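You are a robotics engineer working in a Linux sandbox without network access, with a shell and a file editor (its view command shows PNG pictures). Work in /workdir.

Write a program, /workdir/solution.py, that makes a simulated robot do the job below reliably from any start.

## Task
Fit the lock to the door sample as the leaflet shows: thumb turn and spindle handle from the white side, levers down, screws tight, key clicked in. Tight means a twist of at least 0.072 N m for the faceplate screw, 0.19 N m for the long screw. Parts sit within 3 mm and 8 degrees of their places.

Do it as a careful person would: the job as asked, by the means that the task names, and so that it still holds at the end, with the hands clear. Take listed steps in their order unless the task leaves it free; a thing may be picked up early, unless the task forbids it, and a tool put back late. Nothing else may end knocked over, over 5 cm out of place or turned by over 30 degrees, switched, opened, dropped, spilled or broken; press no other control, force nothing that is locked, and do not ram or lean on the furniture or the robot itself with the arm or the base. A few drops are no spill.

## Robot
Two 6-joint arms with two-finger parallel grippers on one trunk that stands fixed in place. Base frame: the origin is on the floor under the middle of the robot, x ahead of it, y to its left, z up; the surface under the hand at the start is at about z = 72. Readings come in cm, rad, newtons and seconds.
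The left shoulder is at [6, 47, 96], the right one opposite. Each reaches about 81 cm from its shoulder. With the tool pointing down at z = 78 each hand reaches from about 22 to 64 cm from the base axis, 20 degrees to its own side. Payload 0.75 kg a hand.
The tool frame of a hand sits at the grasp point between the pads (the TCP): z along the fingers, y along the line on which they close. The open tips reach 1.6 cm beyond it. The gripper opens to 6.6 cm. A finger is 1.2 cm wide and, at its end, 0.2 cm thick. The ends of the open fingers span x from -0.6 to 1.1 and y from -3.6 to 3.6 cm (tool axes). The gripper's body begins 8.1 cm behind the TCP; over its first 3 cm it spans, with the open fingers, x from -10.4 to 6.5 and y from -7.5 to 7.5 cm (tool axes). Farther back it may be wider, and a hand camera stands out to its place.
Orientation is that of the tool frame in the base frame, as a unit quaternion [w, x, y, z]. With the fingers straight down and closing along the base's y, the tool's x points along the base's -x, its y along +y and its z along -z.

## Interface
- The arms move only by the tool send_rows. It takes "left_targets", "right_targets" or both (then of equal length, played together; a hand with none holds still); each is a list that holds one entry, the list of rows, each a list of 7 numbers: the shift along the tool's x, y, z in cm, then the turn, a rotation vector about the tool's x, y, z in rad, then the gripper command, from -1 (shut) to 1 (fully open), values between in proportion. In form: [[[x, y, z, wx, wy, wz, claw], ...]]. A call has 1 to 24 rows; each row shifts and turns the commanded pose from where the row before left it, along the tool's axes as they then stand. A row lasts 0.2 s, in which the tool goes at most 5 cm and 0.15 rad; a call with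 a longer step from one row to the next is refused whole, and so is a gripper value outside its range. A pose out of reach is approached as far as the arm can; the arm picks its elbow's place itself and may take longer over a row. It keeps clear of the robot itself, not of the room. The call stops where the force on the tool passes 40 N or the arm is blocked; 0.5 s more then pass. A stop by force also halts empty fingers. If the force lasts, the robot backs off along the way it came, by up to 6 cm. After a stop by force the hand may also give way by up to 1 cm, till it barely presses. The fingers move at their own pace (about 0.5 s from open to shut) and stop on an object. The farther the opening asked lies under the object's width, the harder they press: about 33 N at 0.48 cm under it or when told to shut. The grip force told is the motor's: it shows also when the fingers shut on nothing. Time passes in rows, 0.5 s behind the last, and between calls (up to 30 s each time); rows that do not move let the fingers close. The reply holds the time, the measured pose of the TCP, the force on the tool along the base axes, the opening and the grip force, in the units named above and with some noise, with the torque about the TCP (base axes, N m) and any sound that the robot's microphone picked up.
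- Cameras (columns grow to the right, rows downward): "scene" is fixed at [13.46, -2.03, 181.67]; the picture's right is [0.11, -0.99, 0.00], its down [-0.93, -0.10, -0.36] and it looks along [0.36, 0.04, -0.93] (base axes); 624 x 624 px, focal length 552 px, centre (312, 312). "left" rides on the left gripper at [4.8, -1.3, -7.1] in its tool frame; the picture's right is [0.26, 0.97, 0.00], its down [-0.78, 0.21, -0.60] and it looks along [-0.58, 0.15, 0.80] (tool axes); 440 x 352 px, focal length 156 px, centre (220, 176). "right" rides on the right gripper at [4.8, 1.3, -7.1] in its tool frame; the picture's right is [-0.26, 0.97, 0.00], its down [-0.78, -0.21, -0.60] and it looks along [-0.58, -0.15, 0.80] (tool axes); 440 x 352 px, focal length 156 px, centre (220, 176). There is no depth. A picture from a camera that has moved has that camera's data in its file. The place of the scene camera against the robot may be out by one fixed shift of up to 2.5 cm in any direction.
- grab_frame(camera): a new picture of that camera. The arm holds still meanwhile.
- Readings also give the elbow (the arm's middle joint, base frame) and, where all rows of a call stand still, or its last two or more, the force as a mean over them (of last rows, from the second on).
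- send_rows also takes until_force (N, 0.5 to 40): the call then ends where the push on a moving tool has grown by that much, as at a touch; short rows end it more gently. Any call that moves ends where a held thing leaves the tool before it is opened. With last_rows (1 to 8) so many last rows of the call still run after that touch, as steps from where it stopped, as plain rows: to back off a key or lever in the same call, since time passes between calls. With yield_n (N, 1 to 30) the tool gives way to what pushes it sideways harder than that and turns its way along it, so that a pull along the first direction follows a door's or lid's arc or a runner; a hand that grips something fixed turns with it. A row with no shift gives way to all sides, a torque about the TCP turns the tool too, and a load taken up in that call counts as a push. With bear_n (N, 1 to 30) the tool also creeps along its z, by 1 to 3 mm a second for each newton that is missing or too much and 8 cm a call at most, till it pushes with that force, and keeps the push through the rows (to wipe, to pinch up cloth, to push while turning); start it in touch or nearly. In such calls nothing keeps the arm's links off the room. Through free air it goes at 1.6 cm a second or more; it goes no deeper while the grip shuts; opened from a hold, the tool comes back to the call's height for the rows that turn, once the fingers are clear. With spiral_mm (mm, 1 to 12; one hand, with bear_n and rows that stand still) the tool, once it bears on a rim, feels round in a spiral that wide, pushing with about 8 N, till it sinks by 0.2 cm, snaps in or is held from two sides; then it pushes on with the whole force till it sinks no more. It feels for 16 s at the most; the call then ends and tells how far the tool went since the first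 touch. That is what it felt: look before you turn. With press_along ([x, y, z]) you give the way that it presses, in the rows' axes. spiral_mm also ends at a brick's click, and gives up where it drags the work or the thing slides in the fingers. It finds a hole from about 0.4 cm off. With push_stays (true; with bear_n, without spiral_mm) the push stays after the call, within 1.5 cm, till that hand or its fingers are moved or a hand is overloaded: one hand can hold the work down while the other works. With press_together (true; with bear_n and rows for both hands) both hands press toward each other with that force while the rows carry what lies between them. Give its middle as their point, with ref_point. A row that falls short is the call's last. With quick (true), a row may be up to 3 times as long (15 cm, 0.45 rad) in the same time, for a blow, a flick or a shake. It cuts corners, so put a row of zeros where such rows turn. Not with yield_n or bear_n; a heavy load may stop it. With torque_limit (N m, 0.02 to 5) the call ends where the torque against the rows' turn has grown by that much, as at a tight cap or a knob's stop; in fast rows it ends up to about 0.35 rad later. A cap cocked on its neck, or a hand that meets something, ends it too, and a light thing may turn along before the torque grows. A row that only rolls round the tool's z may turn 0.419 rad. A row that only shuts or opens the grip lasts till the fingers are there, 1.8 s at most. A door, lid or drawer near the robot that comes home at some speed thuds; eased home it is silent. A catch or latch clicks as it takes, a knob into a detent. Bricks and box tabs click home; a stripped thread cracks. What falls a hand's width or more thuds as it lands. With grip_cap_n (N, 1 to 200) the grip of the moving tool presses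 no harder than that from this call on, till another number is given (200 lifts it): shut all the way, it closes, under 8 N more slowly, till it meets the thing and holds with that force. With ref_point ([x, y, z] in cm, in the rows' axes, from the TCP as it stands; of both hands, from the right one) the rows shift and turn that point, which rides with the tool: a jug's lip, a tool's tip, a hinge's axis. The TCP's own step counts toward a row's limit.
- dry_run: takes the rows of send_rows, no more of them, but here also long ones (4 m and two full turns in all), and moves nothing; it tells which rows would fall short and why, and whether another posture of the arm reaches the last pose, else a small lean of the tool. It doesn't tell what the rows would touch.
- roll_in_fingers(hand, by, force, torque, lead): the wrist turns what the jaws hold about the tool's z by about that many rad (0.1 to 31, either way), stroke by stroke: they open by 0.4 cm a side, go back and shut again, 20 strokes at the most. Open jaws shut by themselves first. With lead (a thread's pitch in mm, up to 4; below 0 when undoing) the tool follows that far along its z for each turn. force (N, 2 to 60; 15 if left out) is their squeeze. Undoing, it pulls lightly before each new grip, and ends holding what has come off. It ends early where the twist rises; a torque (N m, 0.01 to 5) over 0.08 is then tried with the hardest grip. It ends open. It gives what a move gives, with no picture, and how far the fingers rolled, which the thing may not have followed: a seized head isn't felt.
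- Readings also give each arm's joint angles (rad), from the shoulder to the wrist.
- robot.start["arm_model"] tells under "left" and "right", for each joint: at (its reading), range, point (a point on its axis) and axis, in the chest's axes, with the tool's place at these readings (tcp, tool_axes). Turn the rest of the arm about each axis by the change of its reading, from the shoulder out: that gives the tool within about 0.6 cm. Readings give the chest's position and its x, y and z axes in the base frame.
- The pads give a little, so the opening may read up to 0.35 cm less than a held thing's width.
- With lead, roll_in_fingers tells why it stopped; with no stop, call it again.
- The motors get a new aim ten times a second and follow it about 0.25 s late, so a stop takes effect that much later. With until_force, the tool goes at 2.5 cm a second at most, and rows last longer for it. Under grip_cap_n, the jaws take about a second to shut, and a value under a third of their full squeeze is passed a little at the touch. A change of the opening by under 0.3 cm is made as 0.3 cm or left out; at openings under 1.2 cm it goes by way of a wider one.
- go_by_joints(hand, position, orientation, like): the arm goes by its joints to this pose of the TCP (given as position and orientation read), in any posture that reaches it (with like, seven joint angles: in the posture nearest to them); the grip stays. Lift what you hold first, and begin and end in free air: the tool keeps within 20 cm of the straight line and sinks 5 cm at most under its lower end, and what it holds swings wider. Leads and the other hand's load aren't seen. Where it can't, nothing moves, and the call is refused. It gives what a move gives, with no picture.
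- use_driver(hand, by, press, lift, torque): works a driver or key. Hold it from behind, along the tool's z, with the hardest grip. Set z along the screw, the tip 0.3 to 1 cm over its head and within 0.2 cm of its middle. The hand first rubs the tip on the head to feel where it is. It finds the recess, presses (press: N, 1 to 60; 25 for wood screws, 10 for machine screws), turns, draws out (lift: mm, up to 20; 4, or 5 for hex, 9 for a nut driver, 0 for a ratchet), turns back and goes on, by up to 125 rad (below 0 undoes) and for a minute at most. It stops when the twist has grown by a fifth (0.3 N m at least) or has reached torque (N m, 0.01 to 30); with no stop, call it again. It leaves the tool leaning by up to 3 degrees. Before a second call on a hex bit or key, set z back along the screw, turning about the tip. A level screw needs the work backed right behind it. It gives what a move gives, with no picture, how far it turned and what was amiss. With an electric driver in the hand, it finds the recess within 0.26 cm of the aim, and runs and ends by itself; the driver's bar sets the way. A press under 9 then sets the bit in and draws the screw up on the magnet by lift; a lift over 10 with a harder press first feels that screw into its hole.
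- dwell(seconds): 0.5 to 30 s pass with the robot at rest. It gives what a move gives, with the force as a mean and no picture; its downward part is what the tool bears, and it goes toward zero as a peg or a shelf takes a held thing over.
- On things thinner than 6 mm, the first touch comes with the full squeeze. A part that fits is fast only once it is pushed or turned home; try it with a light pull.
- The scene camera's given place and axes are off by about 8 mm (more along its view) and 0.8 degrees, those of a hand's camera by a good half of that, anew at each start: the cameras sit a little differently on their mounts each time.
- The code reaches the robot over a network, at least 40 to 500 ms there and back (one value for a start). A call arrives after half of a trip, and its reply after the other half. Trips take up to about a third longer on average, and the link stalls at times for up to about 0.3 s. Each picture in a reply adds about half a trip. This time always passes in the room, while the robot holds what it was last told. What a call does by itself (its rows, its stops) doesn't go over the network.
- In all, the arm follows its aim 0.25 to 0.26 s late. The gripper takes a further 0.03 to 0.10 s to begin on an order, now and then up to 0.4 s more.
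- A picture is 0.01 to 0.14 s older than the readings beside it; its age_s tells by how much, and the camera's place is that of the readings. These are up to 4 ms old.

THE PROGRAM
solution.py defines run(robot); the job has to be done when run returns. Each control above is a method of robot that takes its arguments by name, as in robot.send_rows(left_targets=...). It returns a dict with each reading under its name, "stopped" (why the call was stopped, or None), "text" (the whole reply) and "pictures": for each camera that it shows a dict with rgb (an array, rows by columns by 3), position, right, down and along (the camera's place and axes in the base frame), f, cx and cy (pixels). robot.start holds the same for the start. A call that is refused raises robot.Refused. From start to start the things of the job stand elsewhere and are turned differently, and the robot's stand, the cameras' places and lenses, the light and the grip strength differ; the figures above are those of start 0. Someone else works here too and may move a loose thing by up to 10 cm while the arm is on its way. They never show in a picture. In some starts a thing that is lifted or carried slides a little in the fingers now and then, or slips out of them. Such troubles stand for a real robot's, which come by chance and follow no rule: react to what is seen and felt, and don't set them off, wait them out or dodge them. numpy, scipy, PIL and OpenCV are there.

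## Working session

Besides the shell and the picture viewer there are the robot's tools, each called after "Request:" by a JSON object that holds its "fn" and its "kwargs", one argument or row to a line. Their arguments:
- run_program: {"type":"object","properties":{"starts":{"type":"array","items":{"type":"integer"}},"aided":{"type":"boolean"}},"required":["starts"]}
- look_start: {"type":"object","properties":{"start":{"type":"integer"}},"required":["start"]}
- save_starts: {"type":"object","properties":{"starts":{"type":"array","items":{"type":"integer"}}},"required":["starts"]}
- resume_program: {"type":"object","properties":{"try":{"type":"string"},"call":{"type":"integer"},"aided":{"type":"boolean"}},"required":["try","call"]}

Start 0 reads:
clock: 0.0
left_position: [32.5, 13.85, 102.65]
left_orientation: [-0.005, 0.002, 1.0, 0.007]
left_contact_force: [0.0, -0.3, -0.1]
left_ft_torque: [-0.01, -0.01, -0.02]
left_grip_width: 6.6
left_grip_force: 0.1
left_joint angles: [0.897, 0.236, 0.0, 1.374, 0.0, 1.55, 0.894]
left_elbow: [14.01, 36.99, 123.8]
right_position: [32.51, -13.55, 104.72]
right_orientation: [-0.006, -0.003, 1.0, -0.005]
right_contact_force: [-0.7, 0.7, 0.1]
right_ft_torque: [0.03, -0.03, -0.01]
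right_grip_width: 6.6
right_grip_force: 0.0
right_joint angles: [0.899, 0.243, 0.0, 1.295, 0.003, 1.62, 0.892]
right_elbow: [14.1, -36.79, 123.69]
chest position: [-0.0, -0.01, 96.01]
chest axes: [[1.0, 0.0, 0.0], [0.0, 1.0, 0.0], [0.0, 0.0, 1.0]]
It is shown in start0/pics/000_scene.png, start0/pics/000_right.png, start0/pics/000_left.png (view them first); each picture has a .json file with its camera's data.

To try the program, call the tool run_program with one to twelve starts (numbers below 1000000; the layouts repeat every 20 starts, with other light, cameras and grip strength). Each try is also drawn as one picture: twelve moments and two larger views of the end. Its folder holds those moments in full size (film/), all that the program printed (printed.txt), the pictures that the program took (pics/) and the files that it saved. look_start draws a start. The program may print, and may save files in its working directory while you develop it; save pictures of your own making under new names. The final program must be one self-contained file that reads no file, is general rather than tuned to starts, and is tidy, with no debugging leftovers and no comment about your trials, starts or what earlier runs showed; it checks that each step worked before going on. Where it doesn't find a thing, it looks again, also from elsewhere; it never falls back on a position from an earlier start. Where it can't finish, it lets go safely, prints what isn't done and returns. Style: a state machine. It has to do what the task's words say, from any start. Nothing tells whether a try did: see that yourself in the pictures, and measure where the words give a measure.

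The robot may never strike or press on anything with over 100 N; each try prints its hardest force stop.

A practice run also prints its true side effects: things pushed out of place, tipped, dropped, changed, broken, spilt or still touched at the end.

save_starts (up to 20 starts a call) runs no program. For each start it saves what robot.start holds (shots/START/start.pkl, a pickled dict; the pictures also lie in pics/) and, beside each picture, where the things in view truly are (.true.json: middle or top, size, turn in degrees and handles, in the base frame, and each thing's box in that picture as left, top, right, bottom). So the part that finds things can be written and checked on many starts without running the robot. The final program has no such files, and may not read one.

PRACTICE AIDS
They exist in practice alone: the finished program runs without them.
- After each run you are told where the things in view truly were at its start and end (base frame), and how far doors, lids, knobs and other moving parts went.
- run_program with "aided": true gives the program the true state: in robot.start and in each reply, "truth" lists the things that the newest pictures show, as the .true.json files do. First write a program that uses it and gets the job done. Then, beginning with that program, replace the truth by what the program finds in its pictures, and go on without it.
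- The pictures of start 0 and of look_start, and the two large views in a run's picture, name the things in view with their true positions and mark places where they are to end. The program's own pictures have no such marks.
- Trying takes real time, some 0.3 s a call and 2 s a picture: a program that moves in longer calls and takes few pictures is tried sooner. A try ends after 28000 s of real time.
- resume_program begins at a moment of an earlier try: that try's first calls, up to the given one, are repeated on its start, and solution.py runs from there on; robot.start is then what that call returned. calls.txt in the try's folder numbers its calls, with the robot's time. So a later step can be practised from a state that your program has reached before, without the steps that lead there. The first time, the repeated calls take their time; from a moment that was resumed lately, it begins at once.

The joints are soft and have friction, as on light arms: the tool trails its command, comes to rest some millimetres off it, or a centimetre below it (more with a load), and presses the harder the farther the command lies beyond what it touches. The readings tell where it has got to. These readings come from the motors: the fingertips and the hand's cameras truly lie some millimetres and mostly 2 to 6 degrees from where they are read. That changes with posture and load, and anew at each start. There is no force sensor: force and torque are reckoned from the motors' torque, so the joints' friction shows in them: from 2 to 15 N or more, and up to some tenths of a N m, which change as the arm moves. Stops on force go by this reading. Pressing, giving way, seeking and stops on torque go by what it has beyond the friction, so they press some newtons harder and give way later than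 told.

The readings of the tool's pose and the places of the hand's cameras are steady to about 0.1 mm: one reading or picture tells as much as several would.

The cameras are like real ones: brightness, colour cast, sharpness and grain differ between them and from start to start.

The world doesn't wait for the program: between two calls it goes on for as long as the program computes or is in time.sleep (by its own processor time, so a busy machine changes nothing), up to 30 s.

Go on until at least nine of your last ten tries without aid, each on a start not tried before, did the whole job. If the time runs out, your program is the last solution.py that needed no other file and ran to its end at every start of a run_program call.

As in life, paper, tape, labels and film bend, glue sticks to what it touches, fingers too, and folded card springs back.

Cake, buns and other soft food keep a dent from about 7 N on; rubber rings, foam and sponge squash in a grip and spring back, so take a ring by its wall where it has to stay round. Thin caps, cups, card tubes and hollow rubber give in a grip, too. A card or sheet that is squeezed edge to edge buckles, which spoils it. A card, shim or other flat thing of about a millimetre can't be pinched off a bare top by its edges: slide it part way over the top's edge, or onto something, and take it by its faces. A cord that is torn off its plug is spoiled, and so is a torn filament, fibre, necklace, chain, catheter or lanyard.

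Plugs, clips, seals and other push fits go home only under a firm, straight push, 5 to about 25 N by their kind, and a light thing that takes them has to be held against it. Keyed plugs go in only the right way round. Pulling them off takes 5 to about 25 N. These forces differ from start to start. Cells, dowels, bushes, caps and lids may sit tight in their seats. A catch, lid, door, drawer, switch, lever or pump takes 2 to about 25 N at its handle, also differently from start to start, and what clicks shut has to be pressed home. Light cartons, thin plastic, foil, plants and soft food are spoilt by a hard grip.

```bash
cd /workdir; ls -laR . | head -50; for f in start0/pics/*.json; do echo $f; cat $f; echo; done; nproc; free -g; python3 -c "import sys,cv2,scipy,numpy;print(sys.version,cv2.__version__,scipy.__version__,numpy.__version__)"; pip list 2>/dev/null
```

```text
.:
total 16
drwxr-xr-x  4 agent agent 4096 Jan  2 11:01 .
drwxr-xr-x 22 root  root  4096 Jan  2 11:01 ..
drwxr-xr-x  2 agent agent 4096 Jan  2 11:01 pics
drwxr-xr-x  3 agent agent 4096 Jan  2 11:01 start0

./pics:
total 8
drwxr-xr-x 2 agent agent 4096 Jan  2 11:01 .
drwxr-xr-x 4 agent agent 4096 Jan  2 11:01 ..

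./start0:
total 12
drwxr-xr-x 3 agent agent 4096 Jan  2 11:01 .
drwxr-xr-x 4 agent agent 4096 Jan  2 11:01 ..
drwxr-xr-x 2 agent agent 4096 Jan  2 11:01 pics

./start0/pics:
total 1096
drwxr-xr-x 2 agent agent   4096 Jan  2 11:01 .
drwxr-xr-x 3 agent agent   4096 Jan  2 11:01 ..
-rw-r--r-- 1 agent agent    194 Jan  1  1970 000_left.json
-rw-r--r-- 1 agent agent 241878 Jan  1  1970 000_left.png
-rw-r--r-- 1 agent agent    199 Jan  1  1970 000_right.json
-rw-r--r-- 1 agent agent 247783 Jan  1  1970 000_right.png
-rw-r--r-- 1 agent agent    195 Jan  1  1970 000_scene.json
-rw-r--r-- 1 agent agent 605003 Jan  1  1970 000_scene.png
start0/pics/000_left.json
{"position": [27.76, 12.35, 109.72], "right": [-0.2525, 0.9674, 0.0163], "down": [0.782, 0.1942, 0.5922], "along": [0.5698, 0.1624, -0.8056], "f": 156.0, "cx": 220.0, "cy": 176.0, "age_s": 0.05}
start0/pics/000_right.json
{"position": [27.75, -12.14, 111.86], "right": [0.2505, 0.9681, -0.0116], "down": [0.7841, -0.1958, 0.5889], "along": [0.5679, -0.1565, -0.8081], "f": 156.0, "cx": 220.0, "cy": 176.0, "age_s": 0.039}
start0/pics/000_scene.json
{"position": [13.46, -2.03, 181.67], "right": [0.1067, -0.9943, 0.0], "down": [-0.926, -0.0994, -0.3642], "along": [0.3622, 0.0389, -0.9313], "f": 551.8, "cx": 312.0, "cy": 312.0, "age_s": 0.084}
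2
               total        used        free      shared  buff/cache   available
Mem:               3           0           3           0           0           3
Swap:              0           0           0
3.13.15 (main, Aug  5 2026, 12:25:43) [GCC 15.3.0] 4.12.0 1.16.1 2.3.5
```

View /workdir/start0/pics/000_scene.png

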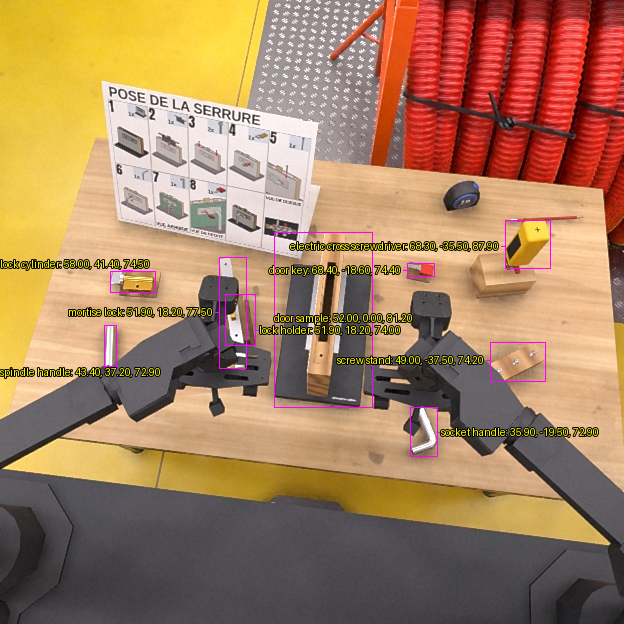

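View /workdir/start0/pics/000_right.png

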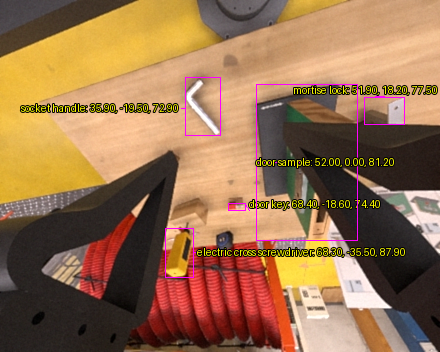

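View /workdir/start0/pics/000_left.png

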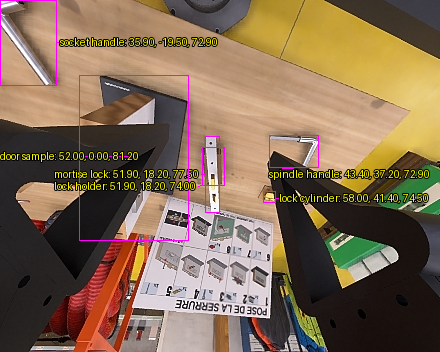

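Request:
{"fn": "save_starts", "kwargs": {
  "starts": [0,1,2,3,4,5,6,7,8,9,10,11,12,13,14,15,16,17,18,19]
}}

```text
shots/0: start.pkl, pics/000_scene.true.json, pics/000_right.true.json, pics/000_left.true.json
shots/1: start.pkl, pics/000_scene.true.json, pics/000_right.true.json, pics/000_left.true.json
shots/2: start.pkl, pics/000_scene.true.json, pics/000_right.true.json, pics/000_left.true.json
shots/3: start.pkl, pics/000_scene.true.json, pics/000_right.true.json, pics/000_left.true.json
shots/4: start.pkl, pics/000_scene.true.json, pics/000_right.true.json, pics/000_left.true.json
shots/5: start.pkl, pics/000_scene.true.json, pics/000_right.true.json, pics/000_left.true.json
shots/6: start.pkl, pics/000_scene.true.json, pics/000_right.true.json, pics/000_left.true.json
shots/7: start.pkl, pics/000_scene.true.json, pics/000_right.true.json, pics/000_left.true.json
shots/8: start.pkl, pics/000_scene.true.json, pics/000_right.true.json, pics/000_left.true.json
shots/9: start.pkl, pics/000_scene.true.json, pics/000_right.true.json, pics/000_left.true.json
shots/10: start.pkl, pics/000_scene.true.json, pics/000_right.true.json, pics/000_left.true.json
shots/11: start.pkl, pics/000_scene.true.json, pics/000_right.true.json, pics/000_left.true.json
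shots/12: start.pkl, pics/000_scene.true.json, pics/000_right.true.json, pics/000_left.true.json
shots/13: start.pkl, pics/000_scene.true.json, pics/000_right.true.json, pics/000_left.true.json
shots/14: start.pkl, pics/000_scene.true.json, pics/000_right.true.json, pics/000_left.true.json
shots/15: start.pkl, pics/000_scene.true.json, pics/000_right.true.json, pics/000_left.true.json
shots/16: start.pkl, pics/000_scene.true.json, pics/000_right.true.json, pics/000_left.true.json
shots/17: start.pkl, pics/000_scene.true.json, pics/000_right.true.json, pics/000_left.true.json
shots/18: start.pkl, pics/000_scene.true.json, pics/000_right.true.json, pics/000_left.true.json
shots/19: start.pkl, pics/000_scene.true.json, pics/000_right.true.json, pics/000_left.true.json
```

Request:
{"fn": "look_start", "kwargs": {
  "start": 1
}}

```text
clock: 0.0
left_position: [27.76, 7.97, 106.25]
left_orientation: [-0.004, 0.002, 1.0, 0.008]
left_contact_force: [1.1, -0.5, -0.2]
left_ft_torque: [0.01, -0.01, 0.0]
left_grip_width: 6.6
left_grip_force: 0.0
left_joint angles: [1.063, 0.326, 0.0, 1.121, 0.0, 1.712, 1.058]
left_elbow: [13.41, 33.68, 122.5]
right_position: [30.12, -18.51, 111.05]
right_orientation: [-0.003, -0.001, 1.0, -0.005]
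right_contact_force: [-0.3, -0.1, 0.1]
right_ft_torque: [0.0, -0.01, 0.05]
right_grip_width: 6.6
right_grip_force: 0.1
right_joint angles: [0.869, 0.072, 0.0, 1.312, 0.0, 1.77, 0.866]
right_elbow: [11.19, -40.8, 125.49]
chest position: [-0.0, -0.01, 96.0]
chest axes: [[1.0, 0.0, 0.0], [0.0, 1.0, 0.0], [0.0, 0.0, 1.0]]
pictures: runs/002_start1/pics/000_scene.png, runs/002_start1/pics/000_right.png, runs/002_start1/pics/000_left.png
```

```bash
cd /workdir; cat shots/0/pics/000_scene.true.json; echo; python3 -c "
import pickle
d=pickle.load(open('shots/0/start.pkl','rb'))
for k,v in d.items():
    if k=='pictures':
        for c,p in v.items(): print(c,{a:(b if a!='rgb' else b.shape) for a,b in p.items()})
    else: print(k,repr(v))
"; ls -R shots/0
```

```text
{"time_s": 0.0, "things": [{"name": "mortise lock", "centre": [51.9, 18.2, 77.5], "size": [2.2, 23.0, 9.5], "yaw": -72.0, "tilt": 0, "foot_top_z": [72.8, 82.3], "box": [219, 257, 246, 368]}, {"name": "lock cylinder", "centre": [58.0, 41.4, 74.5], "size": [2.5, 4.0, 9.0], "yaw": -154.0, "tilt": 90, "foot_top_z": [73.2, 75.8], "box": [110, 271, 155, 292]}, {"name": "spindle handle", "centre": [43.4, 37.2, 72.9], "size": [11.8, 1.9, 13.2], "yaw": 12.0, "tilt": 90, "foot_top_z": [72.0, 73.9], "box": [104, 325, 116, 366]}, {"name": "socket handle", "centre": [35.9, -19.5, 72.9], "size": [11.8, 1.9, 5.6], "yaw": 26.0, "tilt": 90, "foot_top_z": [72.0, 73.9], "box": [410, 407, 437, 456]}, {"name": "door key", "centre": [68.4, -18.6, 74.4], "size": [0.8, 2.5, 5.5], "yaw": -98.0, "tilt": 90, "foot_top_z": [74.0, 74.8], "box": [407, 263, 434, 276]}, {"name": "door sample", "centre": [52.0, 0.0, 81.2], "size": [17.0, 29.0, 18.5], "yaw": -90.0, "tilt": 0, "foot_top_z": [72.0, 90.5], "box": [274, 232, 372, 407]}, {"name": "lock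 holder", "centre": [51.9, 18.2, 74.0], "size": [6.0, 10.0, 4.0], "yaw": -72.0, "tilt": 0, "foot_top_z": [72.0, 76.0], "box": [225, 294, 255, 345]}, {"name": "screw stand", "centre": [49.0, -37.5, 74.2], "size": [12.0, 4.0, 4.5], "yaw": -57.0, "tilt": 0, "foot_top_z": [72.0, 76.5], "box": [490, 342, 545, 381]}, {"name": "electric cross screwdriver", "centre": [68.3, -35.5, 87.9], "size": [4.2, 4.2, 13.4], "yaw": -77.0, "tilt": 0, "foot_top_z": [81.2, 94.6], "box": [505, 220, 550, 268]}]}
stopped None
text 'clock: 0.0\nleft_position: [32.5, 13.85, 102.65]\nleft_orientation: [-0.005, 0.002, 1.0, 0.007]\nleft_contact_force: [0.0, -0.3, -0.1]\nleft_ft_torque: [-0.01, -0.01, -0.02]\nleft_grip_width: 6.6\nleft_grip_force: 0.1\nleft_joint angles: [0.897, 0.236, 0.0, 1.374, 0.0, 1.55, 0.894]\nleft_elbow: [14.01, 36.99, 123.8]\nright_position: [32.51, -13.55, 104.72]\nright_orientation: [-0.006, -0.003, 1.0, -0.005]\nright_contact_force: [-0.7, 0.7, 0.1]\nright_ft_torque: [0.03, -0.03, -0.01]\nright_grip_width: 6.6\nright_grip_force: 0.0\nright_joint angles: [0.899, 0.243, 0.0, 1.295, 0.003, 1.62, 0.892]\nright_elbow: [14.1, -36.79, 123.69]\nchest position: [-0.0, -0.01, 96.01]\nchest axes: [[1.0, 0.0, 0.0], [0.0, 1.0, 0.0], [0.0, 0.0, 1.0]]'
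clock 0.0
left_position [32.5, 13.85, 102.65]
left_orientation [-0.005, 0.002, 1.0, 0.007]
left_contact_force [0.0, -0.3, -0.1]
left_ft_torque [-0.01, -0.01, -0.02]
left_grip_width 6.6
left_grip_force 0.1
left_joint angles [0.897, 0.236, 0.0, 1.374, 0.0, 1.55, 0.894]
left_elbow [14.01, 36.99, 123.8]
right_position [32.51, -13.55, 104.72]
right_orientation [-0.006, -0.003, 1.0, -0.005]
right_contact_force [-0.7, 0.7, 0.1]
right_ft_torque [0.03, -0.03, -0.01]
right_grip_width 6.6
right_grip_force 0.0
right_joint angles [0.899, 0.243, 0.0, 1.295, 0.003, 1.62, 0.892]
right_elbow [14.1, -36.79, 123.69]
chest position [-0.0, -0.01, 96.01]
chest axes [[1.0, 0.0, 0.0], [0.0, 1.0, 0.0], [0.0, 0.0, 1.0]]
scene {'position': array([ 13.46,  -2.03, 181.67]), 'right': array([ 0.1067, -0.9943,  0.    ]), 'down': array([-0.926 , -0.0994, -0.3642]), 'along': array([ 0.3622,  0.0389, -0.9313]), 'f': 551.8, 'cx': 312.0, 'cy': 312.0, 'age_s': 0.084, 'rgb': (624, 624, 3)}
right {'position': array([ 27.75, -12.14, 111.86]), 'right': array([ 0.2505,  0.9681, -0.0116]), 'down': array([ 0.7841, -0.1958,  0.5889]), 'along': array([ 0.5679, -0.1565, -0.8081]), 'f': 156.0, 'cx': 220.0, 'cy': 176.0, 'age_s': 0.039, 'rgb': (352, 440, 3)}
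left {'position': array([ 27.76,  12.35, 109.72]), 'right': array([-0.2525,  0.9674,  0.0163]), 'down': array([0.782 , 0.1942, 0.5922]), 'along': array([ 0.5698,  0.1624, -0.8056]), 'f': 156.0, 'cx': 220.0, 'cy': 176.0, 'age_s': 0.05, 'rgb': (352, 440, 3)}
arm_model {'left': {'at': [0.8971, 0.23579, 0.0, 1.37357, -0.00017, 1.54915, 0.89291], 'range': [[-3.05433, 3.05433], [-1.81514, 1.22173], [0.0, 0.0], [0.03491, 3.10669], [-3.05433, 3.05433], [-1.8326, 2.19911], [-3.05433, 3.05433]], 'point': [[6.0, 47.0, -4.8], [6.0, 47.0, 0.0], [6.0, 47.0, 0.0], [13.99, 37.0, 27.78], [26.46, 21.38, 27.0], [32.69, 13.57, 26.62], [32.58, 13.71, 16.14]], 'axis': [[0.0, 0.0, -1.0], [0.7815, 0.6239, 0.0], [0.0, 0.0, 0.0], [0.7815, 0.6239, 0.0], [-0.6235, 0.7809, 0.0387], [0.7815, 0.6239, 0.0002], [0.0105, -0.0134, 0.9999]], 'slides': [False, False, False, False, False, False, False], 'tcp': [32.49, 13.84, 6.65], 'tool_axes': [[-0.9999, 0.0032, 0.0098], [0.0033, 0.9999, 0.0134], [-0.0097, 0.0134, -0.9999]]}, 'right': {'at': [0.89867, 0.24278, 0.0, 1.29434, 0.00436, 1.62019, 0.89239], 'range': [[-3.05433, 3.05433], [-1.81514, 1.22173], [0.0, 0.0], [0.03491, 3.10669], [-3.05433, 3.05433], [-1.8326, 2.19911], [-3.05433, 3.05433]], 'point': [[6.0, -47.0, -4.81], [6.0, -47.0, 0.0], [6.0, -47.0, 0.0], [14.09, -36.83, 27.69], [26.54, -21.19, 28.36], [32.76, -13.37, 28.69], [32.62, -13.47, 18.22]], 'axis': [[0.0, 0.0, 1.0], [-0.7825, 0.6227, 0.0], [0.0, 0.0, 0.0], [-0.7825, 0.6227, 0.0], [0.6223, 0.782, 0.0335], [-0.7826, 0.6226, 0.0043], [-0.0132, -0.0098, -0.9999]], 'slides': [False, False, False, False, False, False, False], 'tcp': [32.5, -13.57, 8.72], 'tool_axes': [[-0.9999, -0.0056, 0.0125], [-0.0057, 0.9999, -0.0097], [-0.0124, -0.0098, -0.9999]]}}
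shots/0:
pics
start.pkl

shots/0/pics:
000_left.json
000_left.png
000_left.true.json
000_right.json
000_right.png
000_right.true.json
000_scene.json
000_scene.png
000_scene.true.json
```

View /workdir/runs/002_start1/pics/000_scene.png

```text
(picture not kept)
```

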